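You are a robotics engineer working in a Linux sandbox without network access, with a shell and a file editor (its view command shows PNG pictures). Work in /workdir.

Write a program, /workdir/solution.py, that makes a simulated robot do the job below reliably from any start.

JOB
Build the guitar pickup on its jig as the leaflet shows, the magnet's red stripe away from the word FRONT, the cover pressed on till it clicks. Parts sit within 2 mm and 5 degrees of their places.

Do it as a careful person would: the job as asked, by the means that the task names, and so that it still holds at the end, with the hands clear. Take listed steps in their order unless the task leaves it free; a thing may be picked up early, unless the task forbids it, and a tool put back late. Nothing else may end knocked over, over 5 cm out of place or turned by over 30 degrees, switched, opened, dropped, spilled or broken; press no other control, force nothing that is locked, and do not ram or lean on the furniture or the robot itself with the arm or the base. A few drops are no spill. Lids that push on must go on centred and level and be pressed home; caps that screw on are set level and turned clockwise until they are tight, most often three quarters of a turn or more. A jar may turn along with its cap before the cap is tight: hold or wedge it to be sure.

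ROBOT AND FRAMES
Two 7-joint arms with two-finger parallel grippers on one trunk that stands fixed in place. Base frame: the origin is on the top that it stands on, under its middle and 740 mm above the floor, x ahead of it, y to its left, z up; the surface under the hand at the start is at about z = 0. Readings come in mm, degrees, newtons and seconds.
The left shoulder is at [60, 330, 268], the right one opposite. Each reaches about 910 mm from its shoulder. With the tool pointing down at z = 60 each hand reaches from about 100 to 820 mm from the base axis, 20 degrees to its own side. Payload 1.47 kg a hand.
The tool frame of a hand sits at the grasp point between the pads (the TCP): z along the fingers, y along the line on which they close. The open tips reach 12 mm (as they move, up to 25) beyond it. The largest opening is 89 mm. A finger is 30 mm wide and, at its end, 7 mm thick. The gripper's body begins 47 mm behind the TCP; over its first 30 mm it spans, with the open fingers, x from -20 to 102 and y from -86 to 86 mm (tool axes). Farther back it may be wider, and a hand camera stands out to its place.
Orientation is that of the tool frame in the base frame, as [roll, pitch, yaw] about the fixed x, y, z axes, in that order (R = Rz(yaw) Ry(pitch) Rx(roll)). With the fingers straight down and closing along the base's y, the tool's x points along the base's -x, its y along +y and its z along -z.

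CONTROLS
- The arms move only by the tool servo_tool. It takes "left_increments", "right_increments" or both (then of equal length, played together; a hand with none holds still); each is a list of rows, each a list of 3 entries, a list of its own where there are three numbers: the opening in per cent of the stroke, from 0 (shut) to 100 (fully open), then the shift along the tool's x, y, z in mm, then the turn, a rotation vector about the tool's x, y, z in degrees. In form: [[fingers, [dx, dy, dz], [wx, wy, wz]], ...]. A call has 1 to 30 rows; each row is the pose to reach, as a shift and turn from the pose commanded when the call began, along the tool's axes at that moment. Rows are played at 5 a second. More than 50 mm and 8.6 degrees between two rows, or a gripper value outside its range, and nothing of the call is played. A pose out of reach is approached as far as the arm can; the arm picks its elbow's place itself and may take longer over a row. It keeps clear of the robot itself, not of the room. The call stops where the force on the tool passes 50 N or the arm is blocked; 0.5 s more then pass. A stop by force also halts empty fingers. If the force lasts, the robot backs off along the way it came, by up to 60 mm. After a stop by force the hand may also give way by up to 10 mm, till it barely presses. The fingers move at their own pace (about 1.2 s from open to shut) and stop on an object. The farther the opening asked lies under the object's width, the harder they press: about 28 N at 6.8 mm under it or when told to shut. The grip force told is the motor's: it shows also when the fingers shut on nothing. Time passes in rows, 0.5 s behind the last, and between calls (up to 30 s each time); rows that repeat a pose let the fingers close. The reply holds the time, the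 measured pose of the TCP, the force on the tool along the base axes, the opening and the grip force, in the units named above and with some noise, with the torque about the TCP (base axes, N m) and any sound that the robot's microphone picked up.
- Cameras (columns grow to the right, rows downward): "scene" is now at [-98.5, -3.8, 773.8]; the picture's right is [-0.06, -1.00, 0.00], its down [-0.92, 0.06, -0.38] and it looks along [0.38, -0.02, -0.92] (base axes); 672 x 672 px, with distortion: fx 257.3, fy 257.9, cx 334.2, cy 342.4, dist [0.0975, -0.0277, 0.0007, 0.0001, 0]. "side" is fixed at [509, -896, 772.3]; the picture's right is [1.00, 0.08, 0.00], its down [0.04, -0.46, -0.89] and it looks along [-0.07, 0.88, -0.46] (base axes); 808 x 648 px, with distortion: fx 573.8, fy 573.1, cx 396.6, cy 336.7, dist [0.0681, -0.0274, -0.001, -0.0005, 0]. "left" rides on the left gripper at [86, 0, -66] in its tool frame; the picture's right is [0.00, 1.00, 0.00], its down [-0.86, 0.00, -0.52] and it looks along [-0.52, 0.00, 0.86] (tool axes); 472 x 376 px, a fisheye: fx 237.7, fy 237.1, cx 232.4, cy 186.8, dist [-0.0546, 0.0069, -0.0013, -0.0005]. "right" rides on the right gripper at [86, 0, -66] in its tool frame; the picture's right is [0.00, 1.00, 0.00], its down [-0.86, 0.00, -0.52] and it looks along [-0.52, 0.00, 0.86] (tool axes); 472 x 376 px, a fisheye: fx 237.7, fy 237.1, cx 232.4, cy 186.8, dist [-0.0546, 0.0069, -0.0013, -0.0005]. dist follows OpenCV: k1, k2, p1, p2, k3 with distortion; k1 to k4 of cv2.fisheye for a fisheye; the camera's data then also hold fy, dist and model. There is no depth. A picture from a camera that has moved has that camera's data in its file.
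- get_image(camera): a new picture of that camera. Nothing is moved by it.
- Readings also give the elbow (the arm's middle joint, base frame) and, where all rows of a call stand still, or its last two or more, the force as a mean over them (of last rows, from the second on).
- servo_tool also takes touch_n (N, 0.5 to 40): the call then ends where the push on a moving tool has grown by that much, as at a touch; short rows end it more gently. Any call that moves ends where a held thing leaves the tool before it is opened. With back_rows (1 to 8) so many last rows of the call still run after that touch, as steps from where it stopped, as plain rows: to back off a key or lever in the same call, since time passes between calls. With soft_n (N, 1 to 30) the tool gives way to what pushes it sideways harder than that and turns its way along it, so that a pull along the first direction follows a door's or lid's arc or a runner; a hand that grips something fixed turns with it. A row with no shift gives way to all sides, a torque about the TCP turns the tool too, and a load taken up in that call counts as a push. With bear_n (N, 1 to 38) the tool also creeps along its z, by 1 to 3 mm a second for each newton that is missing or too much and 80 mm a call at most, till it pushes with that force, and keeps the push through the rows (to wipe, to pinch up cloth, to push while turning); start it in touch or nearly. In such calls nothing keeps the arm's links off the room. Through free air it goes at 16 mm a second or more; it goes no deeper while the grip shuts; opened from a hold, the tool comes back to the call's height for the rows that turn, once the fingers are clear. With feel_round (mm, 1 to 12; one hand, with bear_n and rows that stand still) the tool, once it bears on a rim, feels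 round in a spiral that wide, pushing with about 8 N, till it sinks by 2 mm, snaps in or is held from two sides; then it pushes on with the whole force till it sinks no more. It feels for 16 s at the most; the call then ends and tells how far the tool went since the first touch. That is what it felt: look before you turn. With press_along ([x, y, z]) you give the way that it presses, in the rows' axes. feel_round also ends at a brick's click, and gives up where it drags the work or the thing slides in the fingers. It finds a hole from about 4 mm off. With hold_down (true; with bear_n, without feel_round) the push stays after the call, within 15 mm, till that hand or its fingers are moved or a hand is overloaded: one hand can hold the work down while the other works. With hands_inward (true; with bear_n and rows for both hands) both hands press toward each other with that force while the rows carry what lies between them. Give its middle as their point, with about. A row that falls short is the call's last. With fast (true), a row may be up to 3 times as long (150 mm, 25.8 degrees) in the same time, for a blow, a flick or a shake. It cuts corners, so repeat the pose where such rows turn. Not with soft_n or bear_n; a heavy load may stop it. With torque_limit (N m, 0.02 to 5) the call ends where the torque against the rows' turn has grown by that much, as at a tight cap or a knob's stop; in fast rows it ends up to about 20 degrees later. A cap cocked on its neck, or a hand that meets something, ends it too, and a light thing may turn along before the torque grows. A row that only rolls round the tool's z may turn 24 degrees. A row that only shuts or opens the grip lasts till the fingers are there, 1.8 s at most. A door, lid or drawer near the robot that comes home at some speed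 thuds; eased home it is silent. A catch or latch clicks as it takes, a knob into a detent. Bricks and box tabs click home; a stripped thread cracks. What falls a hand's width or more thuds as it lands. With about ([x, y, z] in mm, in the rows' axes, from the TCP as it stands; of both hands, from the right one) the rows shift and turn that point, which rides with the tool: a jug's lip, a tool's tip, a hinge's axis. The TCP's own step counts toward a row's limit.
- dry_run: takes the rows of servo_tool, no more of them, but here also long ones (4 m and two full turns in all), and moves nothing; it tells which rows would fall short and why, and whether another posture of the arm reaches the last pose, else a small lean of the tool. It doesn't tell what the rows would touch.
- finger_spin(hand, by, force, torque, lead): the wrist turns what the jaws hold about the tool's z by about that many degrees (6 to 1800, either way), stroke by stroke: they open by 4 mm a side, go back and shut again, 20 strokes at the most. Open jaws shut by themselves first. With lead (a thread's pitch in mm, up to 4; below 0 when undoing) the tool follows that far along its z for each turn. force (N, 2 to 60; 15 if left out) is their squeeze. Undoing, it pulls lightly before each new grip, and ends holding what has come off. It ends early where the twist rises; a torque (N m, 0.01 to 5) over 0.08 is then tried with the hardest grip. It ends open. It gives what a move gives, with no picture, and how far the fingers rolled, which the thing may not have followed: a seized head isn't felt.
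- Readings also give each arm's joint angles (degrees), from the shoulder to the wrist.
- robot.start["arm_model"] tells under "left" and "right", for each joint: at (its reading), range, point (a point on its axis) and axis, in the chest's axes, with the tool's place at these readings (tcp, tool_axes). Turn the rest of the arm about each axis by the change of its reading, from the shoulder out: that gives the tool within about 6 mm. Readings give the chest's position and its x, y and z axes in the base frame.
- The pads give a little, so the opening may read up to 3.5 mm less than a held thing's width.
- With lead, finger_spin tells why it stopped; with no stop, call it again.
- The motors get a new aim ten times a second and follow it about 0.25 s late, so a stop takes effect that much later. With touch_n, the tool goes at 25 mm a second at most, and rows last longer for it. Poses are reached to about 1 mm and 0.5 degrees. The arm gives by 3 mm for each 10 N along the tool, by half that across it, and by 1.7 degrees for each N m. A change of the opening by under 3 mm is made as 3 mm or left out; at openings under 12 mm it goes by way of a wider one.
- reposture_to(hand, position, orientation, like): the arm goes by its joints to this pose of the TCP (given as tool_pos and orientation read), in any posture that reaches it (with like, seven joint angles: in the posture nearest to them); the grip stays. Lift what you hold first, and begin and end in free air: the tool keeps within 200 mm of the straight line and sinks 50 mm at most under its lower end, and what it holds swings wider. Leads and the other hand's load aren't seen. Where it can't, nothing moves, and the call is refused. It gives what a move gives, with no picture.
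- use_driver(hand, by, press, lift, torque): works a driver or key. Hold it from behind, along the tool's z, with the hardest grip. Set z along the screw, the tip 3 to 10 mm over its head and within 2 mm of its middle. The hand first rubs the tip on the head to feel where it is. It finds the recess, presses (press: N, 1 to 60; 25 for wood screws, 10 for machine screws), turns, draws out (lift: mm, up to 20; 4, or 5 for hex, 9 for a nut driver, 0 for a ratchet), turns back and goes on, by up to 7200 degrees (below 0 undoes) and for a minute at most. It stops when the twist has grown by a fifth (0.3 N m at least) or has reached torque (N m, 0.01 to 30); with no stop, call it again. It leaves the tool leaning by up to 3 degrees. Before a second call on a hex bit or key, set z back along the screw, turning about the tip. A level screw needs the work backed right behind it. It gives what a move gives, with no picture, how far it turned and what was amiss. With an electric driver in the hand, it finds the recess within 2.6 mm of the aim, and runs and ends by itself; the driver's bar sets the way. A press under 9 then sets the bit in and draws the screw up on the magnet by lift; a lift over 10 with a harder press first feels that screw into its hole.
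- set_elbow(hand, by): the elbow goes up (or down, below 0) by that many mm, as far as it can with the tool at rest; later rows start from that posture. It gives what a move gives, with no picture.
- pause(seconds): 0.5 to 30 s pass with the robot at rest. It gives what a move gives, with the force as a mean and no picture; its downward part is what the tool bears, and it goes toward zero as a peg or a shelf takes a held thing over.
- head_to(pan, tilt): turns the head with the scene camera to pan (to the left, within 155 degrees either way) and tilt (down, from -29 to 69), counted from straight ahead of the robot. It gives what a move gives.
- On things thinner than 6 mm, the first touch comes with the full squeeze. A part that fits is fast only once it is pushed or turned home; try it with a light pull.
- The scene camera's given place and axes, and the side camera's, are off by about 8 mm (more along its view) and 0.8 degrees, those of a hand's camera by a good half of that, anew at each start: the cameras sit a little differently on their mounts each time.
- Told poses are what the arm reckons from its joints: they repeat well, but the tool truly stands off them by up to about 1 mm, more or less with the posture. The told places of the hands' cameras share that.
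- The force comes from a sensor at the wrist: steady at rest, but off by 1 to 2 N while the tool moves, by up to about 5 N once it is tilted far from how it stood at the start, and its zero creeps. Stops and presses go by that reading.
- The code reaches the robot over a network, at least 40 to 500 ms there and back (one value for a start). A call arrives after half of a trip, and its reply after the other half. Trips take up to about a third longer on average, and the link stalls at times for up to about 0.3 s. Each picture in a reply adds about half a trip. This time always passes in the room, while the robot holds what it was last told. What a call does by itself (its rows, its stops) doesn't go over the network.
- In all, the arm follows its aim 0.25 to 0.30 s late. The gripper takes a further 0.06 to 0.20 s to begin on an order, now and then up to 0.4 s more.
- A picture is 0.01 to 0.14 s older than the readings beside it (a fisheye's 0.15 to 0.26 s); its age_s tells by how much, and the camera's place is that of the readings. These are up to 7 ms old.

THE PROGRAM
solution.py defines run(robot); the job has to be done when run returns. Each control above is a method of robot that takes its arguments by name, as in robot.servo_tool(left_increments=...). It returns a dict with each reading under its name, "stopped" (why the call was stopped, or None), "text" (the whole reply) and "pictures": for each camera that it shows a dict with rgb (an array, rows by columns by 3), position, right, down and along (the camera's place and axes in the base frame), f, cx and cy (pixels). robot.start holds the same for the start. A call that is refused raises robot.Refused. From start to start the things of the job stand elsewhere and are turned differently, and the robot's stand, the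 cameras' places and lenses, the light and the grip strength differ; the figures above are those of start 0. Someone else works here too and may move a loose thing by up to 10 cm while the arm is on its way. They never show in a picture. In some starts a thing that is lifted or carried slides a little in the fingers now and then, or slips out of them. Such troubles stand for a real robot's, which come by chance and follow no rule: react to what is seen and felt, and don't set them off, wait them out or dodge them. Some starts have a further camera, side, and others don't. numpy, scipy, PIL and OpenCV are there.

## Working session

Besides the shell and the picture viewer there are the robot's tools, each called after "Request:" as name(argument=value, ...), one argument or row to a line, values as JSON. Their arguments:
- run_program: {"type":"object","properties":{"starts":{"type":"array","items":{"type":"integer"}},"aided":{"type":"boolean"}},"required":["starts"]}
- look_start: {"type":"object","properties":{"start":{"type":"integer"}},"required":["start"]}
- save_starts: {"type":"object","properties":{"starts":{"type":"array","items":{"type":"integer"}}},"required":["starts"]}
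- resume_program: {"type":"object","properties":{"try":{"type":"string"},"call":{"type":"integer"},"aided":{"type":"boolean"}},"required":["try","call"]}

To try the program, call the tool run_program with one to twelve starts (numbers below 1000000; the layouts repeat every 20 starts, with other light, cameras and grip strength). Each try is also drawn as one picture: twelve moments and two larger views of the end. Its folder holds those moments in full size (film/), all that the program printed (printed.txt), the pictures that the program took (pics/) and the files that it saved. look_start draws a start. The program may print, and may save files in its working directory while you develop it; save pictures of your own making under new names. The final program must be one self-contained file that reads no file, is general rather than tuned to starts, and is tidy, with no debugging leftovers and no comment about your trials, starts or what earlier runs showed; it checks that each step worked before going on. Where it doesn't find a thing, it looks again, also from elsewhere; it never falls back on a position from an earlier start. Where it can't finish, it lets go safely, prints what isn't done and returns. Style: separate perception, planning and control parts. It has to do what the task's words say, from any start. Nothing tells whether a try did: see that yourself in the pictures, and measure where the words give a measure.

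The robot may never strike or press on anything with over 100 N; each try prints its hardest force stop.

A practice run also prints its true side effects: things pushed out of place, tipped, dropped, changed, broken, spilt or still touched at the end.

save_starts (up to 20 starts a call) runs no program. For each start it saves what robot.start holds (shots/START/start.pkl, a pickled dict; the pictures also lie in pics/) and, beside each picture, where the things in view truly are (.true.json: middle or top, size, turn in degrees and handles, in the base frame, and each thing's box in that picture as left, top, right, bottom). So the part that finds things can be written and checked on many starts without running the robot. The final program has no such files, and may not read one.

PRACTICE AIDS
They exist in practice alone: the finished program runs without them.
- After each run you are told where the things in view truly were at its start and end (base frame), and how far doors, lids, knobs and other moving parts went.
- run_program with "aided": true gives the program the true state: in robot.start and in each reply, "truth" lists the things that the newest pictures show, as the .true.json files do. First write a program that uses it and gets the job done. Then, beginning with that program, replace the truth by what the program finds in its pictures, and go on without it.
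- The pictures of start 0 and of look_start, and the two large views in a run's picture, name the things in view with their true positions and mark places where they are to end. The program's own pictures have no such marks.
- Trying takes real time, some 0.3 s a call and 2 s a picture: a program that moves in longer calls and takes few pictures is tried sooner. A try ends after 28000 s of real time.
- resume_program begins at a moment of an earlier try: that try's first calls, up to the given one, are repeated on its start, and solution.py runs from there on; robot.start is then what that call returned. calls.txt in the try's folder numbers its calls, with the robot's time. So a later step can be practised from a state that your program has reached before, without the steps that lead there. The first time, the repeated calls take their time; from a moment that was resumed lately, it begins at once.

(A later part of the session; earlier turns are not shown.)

Request:
run_program(
  starts=[100,101,102,103,104,105,106,107,108,109],
)

```text
start 100: the program ran to its end; ended at 620 s after 406 calls; force stops 0; side effects: none; picture: runs/037_start100/film.png
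truly, at the start (base frame, mm): pickup baseplate middle [106.0, 44.0, 16.0], turned -9.0 degrees; bar magnet middle [290.0, 180.0, 20.0], turned 90.0 degrees; black coil bobbin middle [393.0, -1.0, 6.0], turned -63.0 degrees; cream coil bobbin middle [122.0, -39.0, 10.0], turned 69.0 degrees; pickup cover middle [259.0, -136.0, 19.0], turned 103.0 degrees; guitar pickup leaflet middle [544.0, -56.0, 133.0], turned -87.0 degrees; pickup jig middle [245.0, 40.0, 22.0], turned -90.0 degrees; pickup work board middle [245.0, 40.0, 9.0], turned -90.0 degrees; blue pedal lead middle [264.0, 503.0, 4.0]; yellow pedal lead middle [264.0, -423.0, 4.0]
truly, at the end (base frame, mm): pickup baseplate middle [245.0, 40.0, 38.0], turned -90.0 degrees; bar magnet middle [245.0, 40.0, 39.0], turned -91.0 degrees; black coil bobbin middle [237.0, 40.0, 47.0], turned 90.0 degrees; cream coil bobbin middle [253.0, 40.0, 47.0], turned -90.0 degrees; pickup cover middle [245.0, 40.0, 45.0], turned 90.0 degrees; yellow pedal lead middle [264.0, -423.0, 4.0]; blue pedal lead middle [264.0, 503.0, 4.0]; green pedal lead middle [264.0, -507.0, 4.0]; yellow patch plug middle [155.0, -402.0, 7.0], turned -90.0 degrees; yellow patch plug middle [155.0, -444.0, 7.0], turned -90.0 degrees; blue patch plug middle [155.0, 482.0, 7.0], turned -90.0 degrees; green patch plug middle [155.0, -486.0, 7.0], turned -90.0 degrees; blue patch plug middle [155.0, 524.0, 7.0], turned -90.0 degrees; green patch plug middle [155.0, -528.0, 7.0], turned -90.0 degrees; red pedal lead middle [264.0, 587.0, 4.0]; red patch plug middle [155.0, 566.0, 7.0], turned -90.0 degrees
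truly, parts that move: drum pad set volume knob turns from 0 (shut) to 270 (open) degrees: 0 at the start, 0 to 0 on the way, 0 at the end; teal box left front ear turns from 90 (shut) to 0 (open) degrees: -0 at the start, -0 to -0 on the way, -0 at the end; teal box left side turns from 90 (shut) to 0 (open) degrees: 0 at the start, 0 to 0 on the way, 0 at the end; teal box left back ear turns from 90 (shut) to 0 (open) degrees: 0 at the start, 0 to 0 on the way, 0 at the end
Trying again: the cover has been moved.
The pickup is built, and its cover has clicked.

start 101: the program ran to its end; ended at 468 s after 301 calls; force stops 0; side effects: none; picture: runs/037_start101/film.png
truly, at the start (base frame, mm): pickup baseplate middle [192.0, 174.0, 16.0], turned 98.0 degrees; bar magnet middle [340.0, 130.0, 20.0], turned 90.0 degrees; black coil bobbin middle [403.0, -154.0, 15.0], turned -109.0 degrees; cream coil bobbin middle [200.0, -123.0, 15.0], turned 101.0 degrees; pickup cover middle [311.0, -155.0, 19.0], turned 93.0 degrees; guitar pickup leaflet middle [581.0, 59.0, 133.0], turned -85.0 degrees; pickup jig middle [295.0, -10.0, 22.0], turned -90.0 degrees; pickup work board middle [295.0, -10.0, 9.0], turned -90.0 degrees; yellow pedal lead middle [314.0, -473.0, 4.0]; yellow patch plug middle [205.0, -452.0, 7.0], turned -90.0 degrees; yellow patch plug middle [205.0, -494.0, 7.0], turned -90.0 degrees; blue pedal lead middle [314.0, 453.0, 4.0]; green pedal lead middle [314.0, -557.0, 4.0]; green patch plug middle [205.0, -536.0, 7.0], turned -90.0 degrees
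truly, at the end (base frame, mm): pickup baseplate middle [295.0, -10.0, 38.0], turned 90.0 degrees; bar magnet middle [295.0, -10.0, 39.0], turned -90.0 degrees; black coil bobbin middle [287.0, -10.0, 47.0], turned -90.0 degrees; cream coil bobbin middle [303.0, -10.0, 47.0], turned 90.0 degrees; pickup cover middle [295.0, -10.0, 45.0], turned 89.0 degrees; blue pedal lead middle [314.0, 453.0, 4.0]; yellow pedal lead middle [314.0, -473.0, 4.0]; blue patch plug middle [205.0, 432.0, 7.0], turned -90.0 degrees; yellow patch plug middle [205.0, -452.0, 7.0], turned -90.0 degrees; blue patch plug middle [205.0, 474.0, 7.0], turned -90.0 degrees; yellow patch plug middle [205.0, -494.0, 7.0], turned -90.0 degrees; red pedal lead middle [314.0, 537.0, 4.0]; red patch plug middle [205.0, 516.0, 7.0], turned -90.0 degrees; green patch plug middle [205.0, -536.0, 7.0], turned -90.0 degrees; green pedal lead middle [314.0, -557.0, 4.0]; red patch plug middle [205.0, 558.0, 7.0], turned -90.0 degrees
The pickup is built, and its cover has clicked.

start 102: the program ran to its end; ended at 650 s after 404 calls; force stops 0; side effects: none; picture: runs/037_start102/film.png
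truly, at the start (base frame, mm): pickup baseplate middle [113.0, 228.0, 11.0], turned -84.0 degrees; bar magnet middle [290.0, 180.0, 20.0], turned 90.0 degrees; black coil bobbin middle [404.0, 150.0, 6.0], turned 42.0 degrees; cream coil bobbin middle [156.0, -131.0, 15.0], turned 21.0 degrees; pickup cover middle [243.0, -132.0, 19.0], turned -56.0 degrees; guitar pickup leaflet middle [548.0, 63.0, 133.0], turned -89.0 degrees; pickup jig middle [245.0, 40.0, 22.0], turned -90.0 degrees; pickup work board middle [245.0, 40.0, 9.0], turned -90.0 degrees; blue pedal lead middle [264.0, 503.0, 4.0]
truly, at the end (base frame, mm): pickup baseplate middle [245.0, 40.0, 38.0], turned -90.0 degrees; bar magnet middle [245.0, 40.0, 39.0], turned -90.0 degrees; black coil bobbin middle [238.0, 40.0, 47.0], turned 90.0 degrees; cream coil bobbin middle [253.0, 40.0, 47.0], turned 90.0 degrees; pickup cover middle [245.0, 40.0, 45.0], turned -89.0 degrees; yellow pedal lead middle [264.0, -423.0, 4.0]; blue pedal lead middle [264.0, 503.0, 4.0]; green pedal lead middle [264.0, -507.0, 4.0]; yellow patch plug middle [155.0, -402.0, 7.0], turned -90.0 degrees; yellow patch plug middle [155.0, -444.0, 7.0], turned -90.0 degrees; blue patch plug middle [155.0, 482.0, 7.0], turned -90.0 degrees; green patch plug middle [155.0, -486.0, 7.0], turned -90.0 degrees; blue patch plug middle [155.0, 524.0, 7.0], turned -90.0 degrees; red pedal lead middle [264.0, 587.0, 4.0]; green patch plug middle [155.0, -528.0, 7.0], turned -90.0 degrees; red patch plug middle [155.0, 566.0, 7.0], turned -90.0 degrees
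truly, parts that move: teal box front wall turns from 90 (shut) to 0 (open) degrees: -0 at the start, -0 to -0 on the way, -0 at the end; teal box wall top turns from 90 (shut) to 0 (open) degrees: -0 at the start, -0 to -0 on the way, -0 at the end; teal box left lid wing turns from 90 (shut) to 0 (open) degrees: 0 at the start, 0 to 0 on the way, 0 at the end
The pickup is built, and its cover has clicked.

start 103: the program ran to its end; ended at 459 s after 301 calls; force stops 0; side effects: none; picture: runs/037_start103/film.png
truly, at the start (base frame, mm): pickup baseplate middle [189.0, 96.0, 16.0], turned -2.0 degrees; bar magnet middle [340.0, 230.0, 20.0], turned 90.0 degrees; black coil bobbin middle [378.0, 230.0, 15.0], turned 110.0 degrees; cream coil bobbin middle [259.0, -127.0, 12.0], turned 23.0 degrees; pickup cover middle [297.0, -28.0, 19.0], turned 45.0 degrees; guitar pickup leaflet middle [576.0, 51.0, 133.0], turned -81.0 degrees; red patch plug middle [205.0, 658.0, 7.0], turned -90.0 degrees; red pedal lead middle [314.0, 637.0, 4.0]; red patch plug middle [205.0, 616.0, 7.0], turned -90.0 degrees; blue patch plug middle [205.0, 574.0, 7.0], turned -90.0 degrees; blue pedal lead middle [314.0, 553.0, 4.0]; blue patch plug middle [205.0, 532.0, 7.0], turned -90.0 degrees; pickup jig middle [295.0, 90.0, 22.0], turned -90.0 degrees; pickup work board middle [295.0, 90.0, 9.0], turned -90.0 degrees; drum pad set volume knob middle [811.0, -170.0, 84.0], turned to 0.0 degrees (shut 0.0, open 270.0); yellow pedal lead middle [314.0, -373.0, 4.0]
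truly, at the end (base frame, mm): pickup baseplate middle [295.0, 90.0, 38.0], turned -90.0 degrees; bar magnet middle [296.0, 89.0, 39.0], turned -90.0 degrees; black coil bobbin middle [287.0, 89.0, 47.0], turned 90.0 degrees; cream coil bobbin middle [303.0, 89.0, 47.0], turned -90.0 degrees; pickup cover middle [295.0, 90.0, 45.0], turned -90.0 degrees; green pedal lead middle [314.0, -457.0, 4.0]; yellow pedal lead middle [314.0, -373.0, 4.0]; green patch plug middle [205.0, -436.0, 7.0], turned -90.0 degrees; yellow patch plug middle [205.0, -394.0, 7.0], turned -90.0 degrees; green patch plug middle [205.0, -478.0, 7.0], turned -90.0 degrees; yellow patch plug middle [205.0, -352.0, 7.0], turned -90.0 degrees; blue patch plug middle [205.0, 532.0, 7.0], turned -90.0 degrees; blue pedal lead middle [314.0, 553.0, 4.0]; blue patch plug middle [205.0, 574.0, 7.0], turned -90.0 degrees; red patch plug middle [205.0, 616.0, 7.0], turned -90.0 degrees; red pedal lead middle [314.0, 637.0, 4.0]
truly, parts that move: drum pad set volume knob turns from 0 (shut) to 270 (open) degrees: 0 at the start, 0 to 0 on the way, 0 at the end; teal box front wall turns from 90 (shut) to 0 (open) degrees: -0 at the start, -0 to -0 on the way, -0 at the end
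The pickup is built, and its cover has clicked.

start 104: the program ran to its end; ended at 430 s after 312 calls; force stops 0; side effects: none; picture: runs/037_start104/film.png
truly, at the start (base frame, mm): pickup baseplate middle [206.0, 66.0, 20.0], turned -121.0 degrees; bar magnet middle [340.0, 130.0, 20.0], turned 90.0 degrees; black coil bobbin middle [456.0, -22.0, 6.0], turned 4.0 degrees; cream coil bobbin middle [208.0, -78.0, 15.0], turned -133.0 degrees; pickup cover middle [293.0, -150.0, 19.0], turned -90.0 degrees; guitar pickup leaflet middle [610.0, -11.0, 133.0], turned -92.0 degrees; pickup jig middle [295.0, -10.0, 22.0], turned -90.0 degrees; pickup work board middle [295.0, -10.0, 9.0], turned -90.0 degrees; blue pedal lead middle [314.0, 453.0, 4.0]; blue patch plug middle [205.0, 432.0, 7.0], turned -90.0 degrees; blue patch plug middle [205.0, 474.0, 7.0], turned -90.0 degrees; red pedal lead middle [314.0, 537.0, 4.0]
truly, at the end (base frame, mm): pickup baseplate middle [295.0, -10.0, 38.0], turned -90.0 degrees; bar magnet middle [295.0, -11.0, 39.0], turned -90.0 degrees; black coil bobbin middle [287.0, -10.0, 47.0], turned 90.0 degrees; cream coil bobbin middle [303.0, -11.0, 47.0], turned -89.0 degrees; pickup cover middle [295.0, -10.0, 45.0], turned -90.0 degrees; blue pedal lead middle [314.0, 453.0, 4.0]; yellow pedal lead middle [314.0, -473.0, 4.0]; blue patch plug middle [205.0, 432.0, 7.0], turned -90.0 degrees; yellow patch plug middle [205.0, -452.0, 7.0], turned -90.0 degrees; blue patch plug middle [205.0, 474.0, 7.0], turned -90.0 degrees; yellow patch plug middle [205.0, -494.0, 7.0], turned -90.0 degrees; red pedal lead middle [314.0, 537.0, 4.0]; red patch plug middle [205.0, 516.0, 7.0], turned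 -90.0 degrees; green patch plug middle [205.0, -536.0, 7.0], turned -90.0 degrees; green pedal lead middle [314.0, -557.0, 4.0]; green patch plug middle [205.0, -578.0, 7.0], turned -90.0 degrees
truly, parts that move: drum pad set volume knob turns from 0 (shut) to 270 (open) degrees: 0 at the start, 0 to 0 on the way, 0 at the end
The pickup is built, and its cover has clicked.

start 105: the program ran to its end; ended at 589 s after 332 calls; force stops 0; side effects: none; picture: runs/037_start105/film.png
truly, at the start (base frame, mm): pickup baseplate middle [232.0, 161.0, 20.0], turned -127.0 degrees; bar magnet middle [340.0, 130.0, 20.0], turned 90.0 degrees; black coil bobbin middle [433.0, -100.0, 6.0], turned -63.0 degrees; cream coil bobbin middle [158.0, 103.0, 6.0], turned -64.0 degrees; pickup cover middle [312.0, -210.0, 19.0], turned 146.0 degrees; guitar pickup leaflet middle [592.0, -20.0, 133.0], turned -94.0 degrees; pickup jig middle [295.0, -10.0, 22.0], turned -90.0 degrees; pickup work board middle [295.0, -10.0, 9.0], turned -90.0 degrees; blue pedal lead middle [314.0, 453.0, 4.0]; yellow pedal lead middle [314.0, -473.0, 4.0]; blue patch plug middle [205.0, 432.0, 7.0], turned -90.0 degrees; yellow patch plug middle [205.0, -452.0, 7.0], turned -90.0 degrees; drum pad set volume knob middle [811.0, -270.0, 84.0], turned to 0.0 degrees (shut 0.0, open 270.0); blue patch plug middle [205.0, 474.0, 7.0], turned -90.0 degrees
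truly, at the end (base frame, mm): pickup baseplate middle [295.0, -10.0, 38.0], turned -90.0 degrees; bar magnet middle [295.0, -11.0, 39.0], turned -90.0 degrees; black coil bobbin middle [286.0, -10.0, 47.0], turned -90.0 degrees; cream coil bobbin middle [303.0, -10.0, 47.0], turned 90.0 degrees; pickup cover middle [295.0, -10.0, 45.0], turned 90.0 degrees; blue pedal lead middle [314.0, 453.0, 4.0]; yellow pedal lead middle [314.0, -473.0, 4.0]; blue patch plug middle [205.0, 432.0, 7.0], turned -90.0 degrees; yellow patch plug middle [205.0, -452.0, 7.0], turned -90.0 degrees; blue patch plug middle [205.0, 474.0, 7.0], turned -90.0 degrees; yellow patch plug middle [205.0, -494.0, 7.0], turned -90.0 degrees; red patch plug middle [205.0, 516.0, 7.0], turned -90.0 degrees; red pedal lead middle [314.0, 537.0, 4.0]; green patch plug middle [205.0, -536.0, 7.0], turned -90.0 degrees; green pedal lead middle [314.0, -557.0, 4.0]; red patch plug middle [205.0, 558.0, 7.0], turned -90.0 degrees
truly, parts that move: drum pad set volume knob turns from 0 (shut) to 270 (open) degrees: 0 at the start, 0 to 0 on the way, 0 at the end; teal box left back ear turns from 90 (shut) to 0 (open) degrees: 0 at the start, 0 to 0 on the way, 0 at the end; teal box left side turns from 90 (shut) to 0 (open) degrees: 0 at the start, 0 to 0 on the way, 0 at the end
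Trying again: the left hand did not get through (stopped in row 6 (left hand): the held thing left the tool; the commanded pose is now the measured one).
The pickup is built, and its cover has clicked.

start 106: the program ran to its end; ended at 484 s after 338 calls; force stops 0; side effects: none; picture: runs/037_start106/film.png
truly, at the start (base frame, mm): pickup baseplate middle [257.0, 217.0, 20.0], turned 145.0 degrees; bar magnet middle [340.0, 180.0, 20.0], turned 90.0 degrees; black coil bobbin middle [445.0, 166.0, 6.0], turned 53.0 degrees; cream coil bobbin middle [170.0, -75.0, 11.0], turned -147.0 degrees; pickup cover middle [281.0, -130.0, 19.0], turned -29.0 degrees; guitar pickup leaflet middle [607.0, -13.0, 133.0], turned -88.0 degrees; blue pedal lead middle [314.0, 503.0, 4.0]; pickup jig middle [295.0, 40.0, 22.0], turned -90.0 degrees; pickup work board middle [295.0, 40.0, 9.0], turned -90.0 degrees; blue patch plug middle [205.0, 482.0, 7.0], turned -90.0 degrees; drum pad set volume knob middle [811.0, -220.0, 84.0], turned to 0.0 degrees (shut 0.0, open 270.0); blue patch plug middle [205.0, 524.0, 7.0], turned -90.0 degrees; red pedal lead middle [314.0, 587.0, 4.0]; red patch plug middle [205.0, 566.0, 7.0], turned -90.0 degrees; drum pad set power switch middle [806.0, -370.0, 90.0], turned to -0.0 degrees (shut 0.0, open 36.0); red patch plug middle [205.0, 608.0, 7.0], turned -90.0 degrees
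truly, at the end (base frame, mm): pickup baseplate middle [295.0, 40.0, 38.0], turned -90.0 degrees; bar magnet middle [295.0, 40.0, 39.0], turned -90.0 degrees; black coil bobbin middle [287.0, 40.0, 47.0], turned 90.0 degrees; cream coil bobbin middle [302.0, 40.0, 47.0], turned -90.0 degrees; pickup cover middle [295.0, 40.0, 45.0], turned -90.0 degrees; yellow pedal lead middle [314.0, -423.0, 4.0]; yellow patch plug middle [205.0, -402.0, 7.0], turned -90.0 degrees; yellow patch plug middle [205.0, -444.0, 7.0], turned -90.0 degrees; green pedal lead middle [314.0, -507.0, 4.0]; blue pedal lead middle [314.0, 503.0, 4.0]; green patch plug middle [205.0, -486.0, 7.0], turned -90.0 degrees; blue patch plug middle [205.0, 482.0, 7.0], turned -90.0 degrees; blue patch plug middle [205.0, 524.0, 7.0], turned -90.0 degrees; green patch plug middle [205.0, -528.0, 7.0], turned -90.0 degrees; red patch plug middle [205.0, 566.0, 7.0], turned -90.0 degrees; red pedal lead middle [314.0, 587.0, 4.0]
truly, parts that move: drum pad set volume knob turns from 0 (shut) to 270 (open) degrees: 0 at the start, 0 to 0 on the way, 0 at the end; drum pad set power switch turns from 0 (shut) to 36 (open) degrees: -0 at the start, -0 to -0 on the way, -0 at the end
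The pickup is built, and its cover has clicked.

start 107: the program ran to its end; ended at 425 s after 300 calls; force stops 0; side effects: none; picture: runs/037_start107/film.png
truly, at the start (base frame, mm): pickup baseplate middle [209.0, 136.0, 20.0], turned 104.0 degrees; bar magnet middle [340.0, 130.0, 20.0], turned 90.0 degrees; black coil bobbin middle [387.0, -185.0, 15.0], turned -89.0 degrees; cream coil bobbin middle [189.0, -51.0, 15.0], turned -92.0 degrees; pickup cover middle [293.0, -150.0, 19.0], turned -90.0 degrees; guitar pickup leaflet middle [563.0, -102.0, 133.0], turned -100.0 degrees; pickup jig middle [295.0, -10.0, 22.0], turned -90.0 degrees; pickup work board middle [295.0, -10.0, 9.0], turned -90.0 degrees; yellow pedal lead middle [314.0, -473.0, 4.0]; blue pedal lead middle [314.0, 453.0, 4.0]; yellow patch plug middle [205.0, -452.0, 7.0], turned -90.0 degrees
truly, at the end (base frame, mm): pickup baseplate middle [295.0, -10.0, 38.0], turned 90.0 degrees; bar magnet middle [295.0, -10.0, 39.0], turned -90.0 degrees; black coil bobbin middle [287.0, -10.0, 47.0], turned -90.0 degrees; cream coil bobbin middle [303.0, -10.0, 47.0], turned -90.0 degrees; pickup cover middle [295.0, -10.0, 45.0], turned -91.0 degrees; blue pedal lead middle [314.0, 453.0, 4.0]; yellow pedal lead middle [314.0, -473.0, 4.0]; blue patch plug middle [205.0, 432.0, 7.0], turned -90.0 degrees; yellow patch plug middle [205.0, -452.0, 7.0], turned -90.0 degrees; blue patch plug middle [205.0, 474.0, 7.0], turned -90.0 degrees; yellow patch plug middle [205.0, -494.0, 7.0], turned -90.0 degrees; red pedal lead middle [314.0, 537.0, 4.0]; red patch plug middle [205.0, 516.0, 7.0], turned -90.0 degrees; green patch plug middle [205.0, -536.0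, 7.0], turned -90.0 degrees; green pedal lead middle [314.0, -557.0, 4.0]; red patch plug middle [205.0, 558.0, 7.0], turned -90.0 degrees
The pickup is built, and its cover has clicked.

start 108: the program ran to its end; ended at 586 s after 401 calls; force stops 0; side effects: none; picture: runs/037_start108/film.png
truly, at the start (base frame, mm): pickup baseplate middle [181.0, -17.0, 16.0], turned -3.0 degrees; bar magnet middle [340.0, 130.0, 20.0], turned 90.0 degrees; black coil bobbin middle [445.0, 88.0, 6.0], turned -130.0 degrees; cream coil bobbin middle [166.0, -97.0, 7.0], turned 81.0 degrees; pickup cover middle [293.0, -150.0, 19.0], turned -90.0 degrees; pickup jig middle [295.0, -10.0, 22.0], turned -90.0 degrees; guitar pickup leaflet middle [608.0, 5.0, 133.0], turned -89.0 degrees; pickup work board middle [295.0, -10.0, 9.0], turned -90.0 degrees; yellow pedal lead middle [314.0, -473.0, 4.0]
truly, at the end (base frame, mm): pickup baseplate middle [295.0, -10.0, 38.0], turned -90.0 degrees; bar magnet middle [295.0, -11.0, 39.0], turned -90.0 degrees; black coil bobbin middle [288.0, -11.0, 47.0], turned -90.0 degrees; cream coil bobbin middle [303.0, -10.0, 47.0], turned 90.0 degrees; pickup cover middle [295.0, -10.0, 45.0], turned 91.0 degrees; blue pedal lead middle [314.0, 453.0, 4.0]; yellow pedal lead middle [314.0, -473.0, 4.0]; blue patch plug middle [205.0, 432.0, 7.0], turned -90.0 degrees; yellow patch plug middle [205.0, -452.0, 7.0], turned -90.0 degrees; blue patch plug middle [205.0, 474.0, 7.0], turned -90.0 degrees; yellow patch plug middle [205.0, -494.0, 7.0], turned -90.0 degrees; red pedal lead middle [314.0, 537.0, 4.0]; red patch plug middle [205.0, 516.0, 7.0], turned -90.0 degrees; green patch plug middle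 [205.0, -536.0, 7.0], turned -90.0 degrees; green pedal lead middle [314.0, -557.0, 4.0]; red patch plug middle [205.0, 558.0, 7.0], turned -90.0 degrees
Trying again: the left hand did not get through (stopped in row 3 (left hand): the held thing left the tool; the commanded pose is now the measured one).
Trying again: the left hand did not get through (stopped in row 3 (left hand): the held thing left the tool; the commanded pose is now the measured one).
The pickup is built, and its cover has clicked.

start 109: the program ran to its end; ended at 450 s after 284 calls; force stops 0; side effects: none; picture: runs/037_start109/film.png
truly, at the start (base frame, mm): pickup baseplate middle [156.0, 56.0, 16.0], turned -129.0 degrees; bar magnet middle [340.0, 230.0, 20.0], turned 90.0 degrees; black coil bobbin middle [438.0, 0.0, 6.0], turned -95.0 degrees; cream coil bobbin middle [313.0, -136.0, 6.0], turned 24.0 degrees; pickup cover middle [283.0, -37.0, 19.0], turned 16.0 degrees; guitar pickup leaflet middle [586.0, 69.0, 133.0], turned -93.0 degrees; pickup jig middle [295.0, 90.0, 22.0], turned -90.0 degrees; pickup work board middle [295.0, 90.0, 9.0], turned -90.0 degrees; yellow pedal lead middle [314.0, -373.0, 4.0]
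truly, at the end (base frame, mm): pickup baseplate middle [295.0, 90.0, 38.0], turned 90.0 degrees; bar magnet middle [298.0, 104.0, 44.0], turned -73.0 degrees; black coil bobbin middle [438.0, 0.0, 6.0], turned -95.0 degrees; cream coil bobbin middle [313.0, -136.0, 6.0], turned 24.0 degrees; pickup cover middle [283.0, -37.0, 19.0], turned 16.0 degrees; green pedal lead middle [314.0, -457.0, 4.0]; yellow pedal lead middle [314.0, -373.0, 4.0]; green patch plug middle [205.0, -436.0, 7.0], turned -90.0 degrees; yellow patch plug middle [205.0, -394.0, 7.0], turned -90.0 degrees; green patch plug middle [205.0, -478.0, 7.0], turned -90.0 degrees; yellow patch plug middle [205.0, -352.0, 7.0], turned -90.0 degrees; blue patch plug middle [205.0, 532.0, 7.0], turned -90.0 degrees; blue pedal lead middle [314.0, 553.0, 4.0]; blue patch plug middle [205.0, 574.0, 7.0], turned -90.0 degrees; red patch plug middle [205.0, 616.0, 7.0], turned -90.0 degrees; red pedal lead middle [314.0, 637.0, 4.0]
Trying again: the left hand did not get through (stopped in row 6 (left hand): the held thing left the tool; the commanded pose is now the measured one).
Trying again: the magnet lies out of the hands' reach.
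Trying again: the magnet lies out of the hands' reach.
Trying again: the magnet lies out of the hands' reach.
Trying again: the magnet lies out of the hands' reach.
Trying again: the magnet lies out of the hands' reach.
Trying again: the magnet lies out of the hands' reach.
Trying again: the magnet lies out of the hands' reach.
Trying again: the magnet lies out of the hands' reach.
Trying again: the magnet lies out of the hands' reach.
Trying again: the magnet lies out of the hands' reach.
Trying again: the magnet lies out of the hands' reach.
Trying again: the magnet lies out of the hands' reach.
Trying again: the magnet lies out of the hands' reach.
Gave up, as the magnet could not be fitted. Not done: the magnet is not fitted, the black bobbin is not fitted, the cream bobbin is not fitted, the cover is not fitted, the cover is not pressed home.
```

View /workdir/runs/037_start109/film.png

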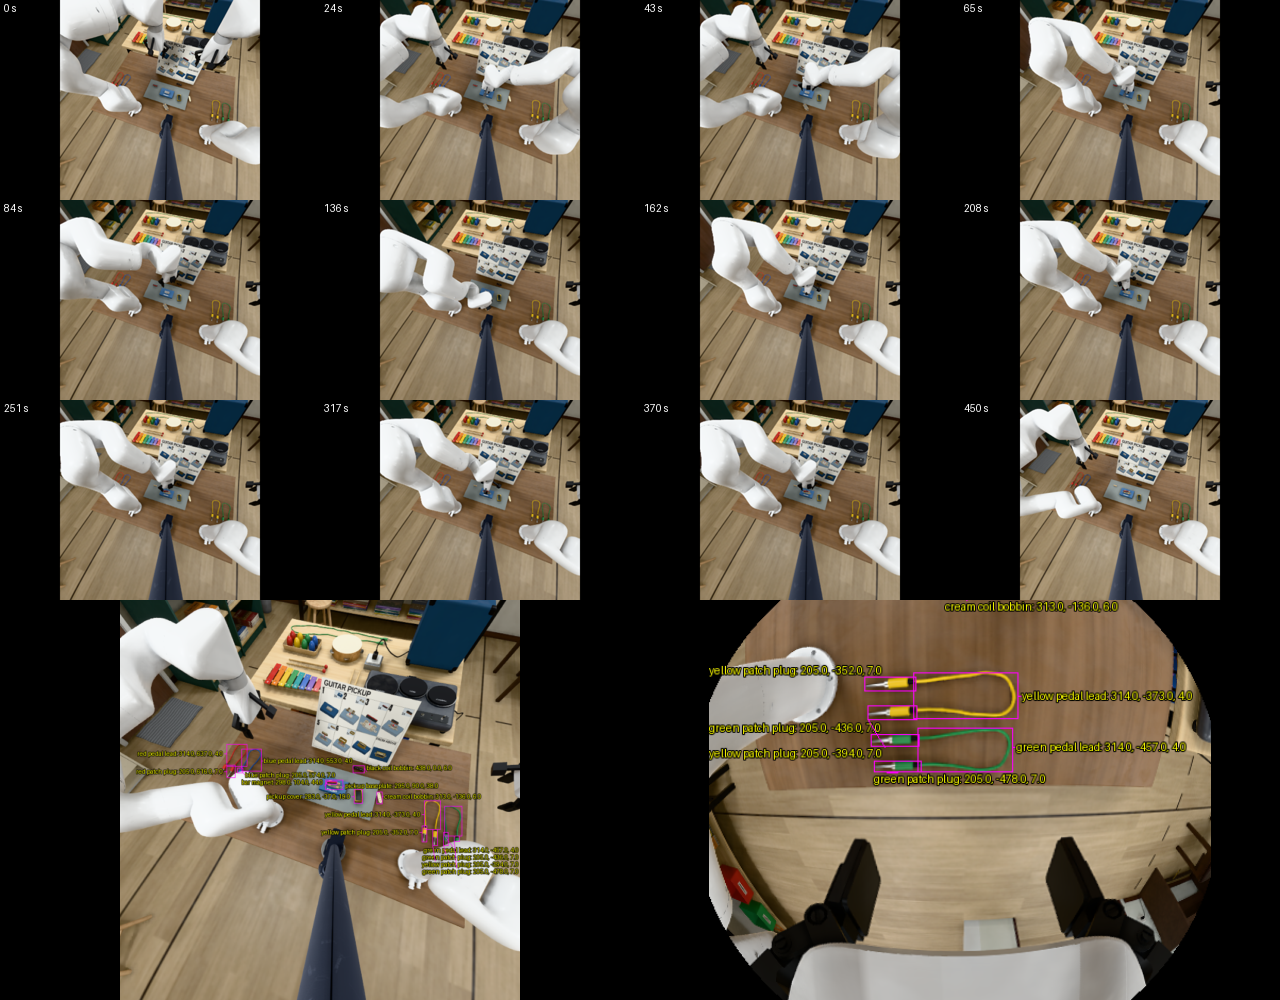

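```bash
cd /workdir/runs; ls 037_start109 037_start109/pics | head -80; for r in 105 108 109; do echo == $r; grep -n -i "left the tool" 037_start$r/calls.txt | cut -c1-300; done; sed -n 1,5p 037_start109/calls.txt | cut -c1-300; cat ../dev/d3.py | head -120
```

```text
037_start109:
calls.txt
film
film.png
pics
printed.txt
solution.py

037_start109/pics:
000_left.json
000_left.png
000_right.json
000_right.png
000_scene.json
000_scene.png
000_side.json
000_side.png
007_right.json
007_right.png
008_left.json
008_left.png
022_right.json
022_right.png
025_right.json
025_right.png
029_right.json
029_right.png
033_right.json
033_right.png
036_right.json
036_right.png
040_right.json
040_right.png
056_left.json
056_left.png
059_left.json
059_left.png
063_left.json
063_left.png
066_left.json
066_left.png
070_left.json
070_left.png
073_left.json
073_left.png
077_left.json
077_left.png
081_left.json
081_left.png
087_left.json
087_left.png
094_left.json
094_left.png
100_left.json
100_left.png
120_left.json
120_left.png
123_left.json
123_left.png
126_left.json
126_left.png
130_left.json
130_left.png
135_left.json
135_left.png
142_left.json
142_left.png
154_left.json
154_left.png
158_left.json
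158_left.png
161_left.json
161_left.png
164_left.json
164_left.png
168_left.json
168_left.png
171_left.json
171_left.png
174_left.json
== 105
== 108
== 109
1 3.3 s servo_tool
2 6.7 s servo_tool
3 9.7 s servo_tool
4 12.8 s servo_tool
5 13.0 s get_image

# ---- development logging
import warnings; warnings.filterwarnings('ignore',message='Gimbal')
import pickle, time as _time, traceback as _tb
np.set_printoptions(suppress=True, precision=2, linewidth=220)
_LOG=dict(shots=[]); _T0=_time.time(); _N=[0]; _STATE=[None]
def _show(T): return np.round(np.r_[T[:3,3],Rotation.from_matrix(T[:3,:3]).as_euler('xyz',degrees=True)],1)
_F=open('log.txt','w')
def _p(*a): print(f'[{_N[0]} {_time.time()-_T0:.0f}s]',*a,flush=True,file=_F)
_print=print
def print(*a,**k):
    _print(*a,**k)
    if 'file' not in k: _print('>>>',*a,file=_F,flush=True)
def _wrap(cls,name,after=None,before=None):
    f=getattr(cls,name)
    def g(*a,**k):
        if before: before(*a,**k)
        r=f(*a,**k)
        if after: after(r,*a,**k)
        return r
    setattr(cls,name,g)
_NAMES={'baseplate':'pickup baseplate','magnet':'bar magnet','black bobbin':'black coil bobbin','cream bobbin':'cream coil bobbin','cover':'pickup cover'}
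def _tr(part):
    for t in (_STATE[0] or []):
        if t['name']==_NAMES[part.name]: return f"true {t['centre']} y{t['yaw']} t{t['tilt']}"
    return ''
def _played(r,h,poses,**k):
    _N[0]+=1
    if r and 'touch_n' not in k or h.state.get('heard'): _p('  play',h.side,'stopped',r,'heard',h.state.get('heard'),_show(h.pose),h.force)
    elif r: _p('  touch',h.side,_show(h.pose),h.force)
    if 'bear_n' in k: _p('  bear',k,_show(h.pose),h.force)
_wrap(Hand,'play',_played)
class _Robot:
    def __init__(self,r): self.r=r; self.text=''
    def __getattr__(self,n): return getattr(self.r,n)
    def dry_run(self,**k):
        try: o=self.r.dry_run(**k); self.text=o['text']; return o
        except self.r.Refused as e: self.text='REFUSED '+str(e); raise
def _dry(r,h,way,then=()):
    _N[0]+=1
    if not r: _p('  dry run fails',h.side,len(way),np.round(way[0]),np.round(way[-1]),np.round(h.read('joint angles')),h.robot.text.replace('hand would fall short',''))
_wrap(Hand,'can_follow',_dry)
def _look(self):
    o=self.robot.get_image(camera=self.side); p=o['pictures'][self.side]; _N[0]+=1; _STATE[0]=o.get('truth')
    v=View(p,self.eye,self.told,self.opening); v.id=len(_LOG['shots'])
    _LOG['shots'].append(dict(p,side=self.side,tool=self.told,opening=self.opening,truth=o.get('truth'),call=_N[0]))
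    return v
Hand.look=_look
def _leaf(s): return (s.room[0][1]@twist(rx=LEAFLET_SLOPE),2*s.room[0][0].bounds[1,0]-30) if s.room else None
def _ids(views): return [v.id for v in views]
def _pose(s,p): return (_show(s.pose(p)),) if p in s.loose or p in s.fitted else ()
_wrap(Scene,'seek',lambda r,s,p,v,n=None:_p('seek',p.name,r,_ids(v),*_pose(s,p),_tr(p)))
_wrap(Scene,'measure',lambda r,s,p,v:_p('measure',p.name,r,_ids(v),*_pose(s,p),[round(s.shows(p,s.pose(p),w),2) for w in v],_tr(p)))
_wrap(Scene,'confirm',lambda r,s,p,v:_p('confirm',p.name,r,v.id,*_pose(s,p),round(s.shows(p,s.pose(p),v),2),_tr(p)))
_wrap(Scene,'missing',lambda r,s,v:r and _p('missing',[p.name for p in r],v.id))
_wrap(Scene,'audit',lambda r,s,v:_p('audit',_ids(v),[p.name for p in s.fitted],[(p.name[:3],[round(s.shows(p,s.pose(p),w),2) for w in v]) for p in PARTS if p in s.fitted or s.on_jig(p)]))
_wrap(Scene,'sight_jig',lambda r,s,v,o=():_p('  jig',_ids(v),_show(s.jig)))
_wrap(Scene,'sight_room',lambda r,s,v:_p('room',_show(s.jig),_show(s.board),s.room and (_show(_leaf(s)[0]),_leaf(s)[1])))
def _seated(r,s,p,v):
    seat=s.seat(p); o=s.things(p); pose=refine(p.shape,seat,v,[2,2,2,3,3,3],(4,3,2,2,1.5),o)
    _p('offset',p.name,r is not None,_ids(v),untwist(inv(seat)@pose),[round(s.shows(p,pose,w),2) for w in v],np.array([colouring(w,p.shape,pose,pose[None],o)[0] for w in v]),_tr(p))
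_wrap(Scene,'offset',_seated)
_wrap(Load,'__init__',lambda r,l,p,pose,v:_p('  load',v.id,_show(l.pose),'unbound',_show(l.unbound),'prior',_show(inv(v.tool)@pose),round(l.fit(v,l.SIDEWAYS,(1.5,))[0],2)))
_wrap(Load,'follow',lambda r,l,v:_p('  follow',r,v.id,_show(l.pose),'unbound',_show(l.fit(v,l.ANY_WAY,(3,2,1.5))[1]),'side',_show(l.fit(v,l.SIDEWAYS,(3,2,1.5))[1]),round(l.fit(v,l.SIDEWAYS,(3,2,1.5))[0],2),_tr(l.part)))
_wrap(Builder,'calibrate',lambda r,b,h,o:_p('calibrated',h.side,_show(h.eye.mount),untwist(h.eye.shift)[:3],h.eye.grey))
_wrap(Builder,'start_move',lambda r,b,p:_p('MOVE',r[0].side,r[1].move.part.name,'fit' if r[1].move.fits else 'LAY',_show(r[1].move.tool),r[1].opening,'cost',round(r[1].cost),'at',_show(r[1].poses[1]),'to',_show(r[1].move.target)))
_wrap(Hand,'untangle',lambda r,h:_p('UNTANGLED',h.side,_show(h.pose),np.round(h.read('joint angles'))),lambda h:_p('UNTANGLE',h.side,_show(h.pose),np.round(h.read('joint angles'))))
_wrap(Builder,'find',None,lambda b,p,n:_p('find',p.name,n))
_wrap(Builder,'release',None,lambda b,h,o:_p('  release',_show(h.pose@h.load.pose) if h.load else None,h.opening,h.read('gripper_force')))
_wrap(Hand,'lower',lambda r,h,g,d,l=3:_p('  lower',r,untwist(inv(g)@h.pose),h.force,h.opening))
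def run(robot):
    b=Builder(_Robot(robot))
    try: b.build()
    except Exception: print(_tb.format_exc())
    _LOG['eyes']={h.side:(h.eye.mount,h.eye.shift,h.eye.grey) for h in b.hands}
    _LOG['scene']=dict(jig=b.scene.jig,board=b.scene.board,leaflet=_leaf(b.scene),fitted={p.name:v for p,v in b.scene.fitted.items()},loose={p.name:v for p,v in b.scene.loose.items()})
    pickle.dump(_LOG,open('log.pkl','wb')); _p('END t',b.lead.state['t'])
```

```bash
cd /workdir/runs/037_start109; python - <<'E'
from PIL import Image
ns=[130,135,142,154,158,161,164,168,171]
W=Image.new('RGB',(472*3,376*3))
for i,n in enumerate(ns):
    W.paste(Image.open(f'pics/{n:03d}_left.png'),((i%3)*472,(i//3)*376))
W.save('/tmp/m109.png')
E
sed -n 126,175p calls.txt | tr '\n' ';'; cat ../../dev/lg.py; cat ../../dev/d5.py
```

```text
126 213.9 s dry_run;127 215.1 s servo_tool;128 217.9 s servo_tool;129 218.1 s get_image;130 218.6 s dry_run;131 221.8 s servo_tool;132 222.0 s get_image;133 227.0 s dry_run;134 228.2 s servo_tool;135 228.4 s get_image;136 228.8 s dry_run;137 232.0 s servo_tool;138 232.2 s get_image;139 235.1 s dry_run;140 236.3 s servo_tool;141 236.5 s get_image;142 237.0 s dry_run;143 240.6 s servo_tool;144 240.8 s get_image;145 245.7 s dry_run;146 246.9 s servo_tool;147 247.1 s get_image;148 247.5 s dry_run;149 250.7 s servo_tool;150 250.9 s get_image;151 253.6 s dry_run;152 254.8 s servo_tool;153 255.0 s get_image;154 255.5 s dry_run;155 259.0 s servo_tool;156 259.2 s get_image;157 264.2 s dry_run;158 265.4 s servo_tool;159 265.6 s get_image;160 266.0 s dry_run;161 269.2 s servo_tool;162 269.4 s get_image;163 270.3 s dry_run;164 271.5 s servo_tool;165 271.7 s get_image;166 272.1 s dry_run;167 275.7 s servo_tool;168 275.9 s get_image;169 280.9 s dry_run;170 282.0 s servo_tool;171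 282.4 s get_image;172 282.8 s dry_run;173 285.8 s servo_tool;174 285.9 s get_image;175 288.5 s dry_run;exec(open('/workdir/dev/lib.py').read())
PT={p.name.split()[0]:p for p in PARTS}
def loadlog(run):
    L=pickle.load(open(glob.glob(f'/workdir/runs/{run}*/log.pkl')[0],'rb'))
    eyes={s:Eye(*e) for s,e in L['eyes'].items()}
    V=[View(s,eyes[s['side']],s['tool'],s['opening']) for s in L['shots']]
    for v,s in zip(V,L['shots']): v.truth={t['name']:t for t in s['truth'] or []}; v.call=s['call']
    S=Scene(); c=L['scene']; S.jig,S.board=c['jig'],c['board']; lf=c['leaflet']
    if lf is not None: S.room=[(leaflet_shape(lf[1]),lf[0]@twist(rx=-LEAFLET_SLOPE))]
    S.fitted={PT[n.split()[0]]:v for n,v in c['fitted'].items()}; S.loose={PT[n.split()[0]]:v for n,v in c['loose'].items()}
    return V,S
def crop(v,point,r=45,size=380,things=(),gain=1.2):
    c=v.project(np.array([point],float))[0]; k=r*237/norm(v.camera[:3,3]-point)
    box=np.r_[np.maximum(c-k,0),c+k].astype(int)
    return overlay(v,list(things) or [(JIG,twist(*point))],box=box,dots=bool(things),size=size,gain=gain)
import re
def arrs(l): return [np.array(a.replace(',',' ').split(),float) for a in re.findall(r'\[([-\d\s.,e+]+)\]',l[l.index(']')+1:])]
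def topose(a): return frame(Rotation.from_euler('xyz',a[3:],degrees=True).as_matrix(),a[:3])
def runs(pat='0[23]*'):
    for f in sorted(glob.glob(f'/workdir/runs/{pat}/log.txt')):
        run=f.split('/')[3]
        try: V,S=loadlog(run)
        except Exception as e: continue
        yield run,V,S,open(f).read().split('\n')

# ---- development: drops on purpose over the assembly
import os as _os
_RNG=np.random.default_rng(int.from_bytes(_os.urandom(4),'little'))
_TODO={MAGNET,BLACK,CREAM,COVER}
_insert=Builder.insert
def _drop(self,hand,move):
    part=move.part
    if part not in _TODO: return _insert(self,hand,move)
    _TODO.discard(part); r=_RNG
    s=r.choice([3,8,16]); t=move.target@twist(*r.normal(size=2)*s,part.entry+r.uniform(10,30),rz=r.normal()*s*1.5)@twist(rx=r.uniform(-1,1)*25)
    try: self.travel(hand,t@inv(hand.load.pose))
    except Trouble: return _insert(self,hand,move)
    a=hand.asked; hand.grip(min(move.width+12,FULL_OPENING)); hand.grip(a)
    _p('SABOTAGE',part.name,_show(t))
    raise Trouble(f'the {part.name} was dropped on purpose')
Builder.insert=_drop
```

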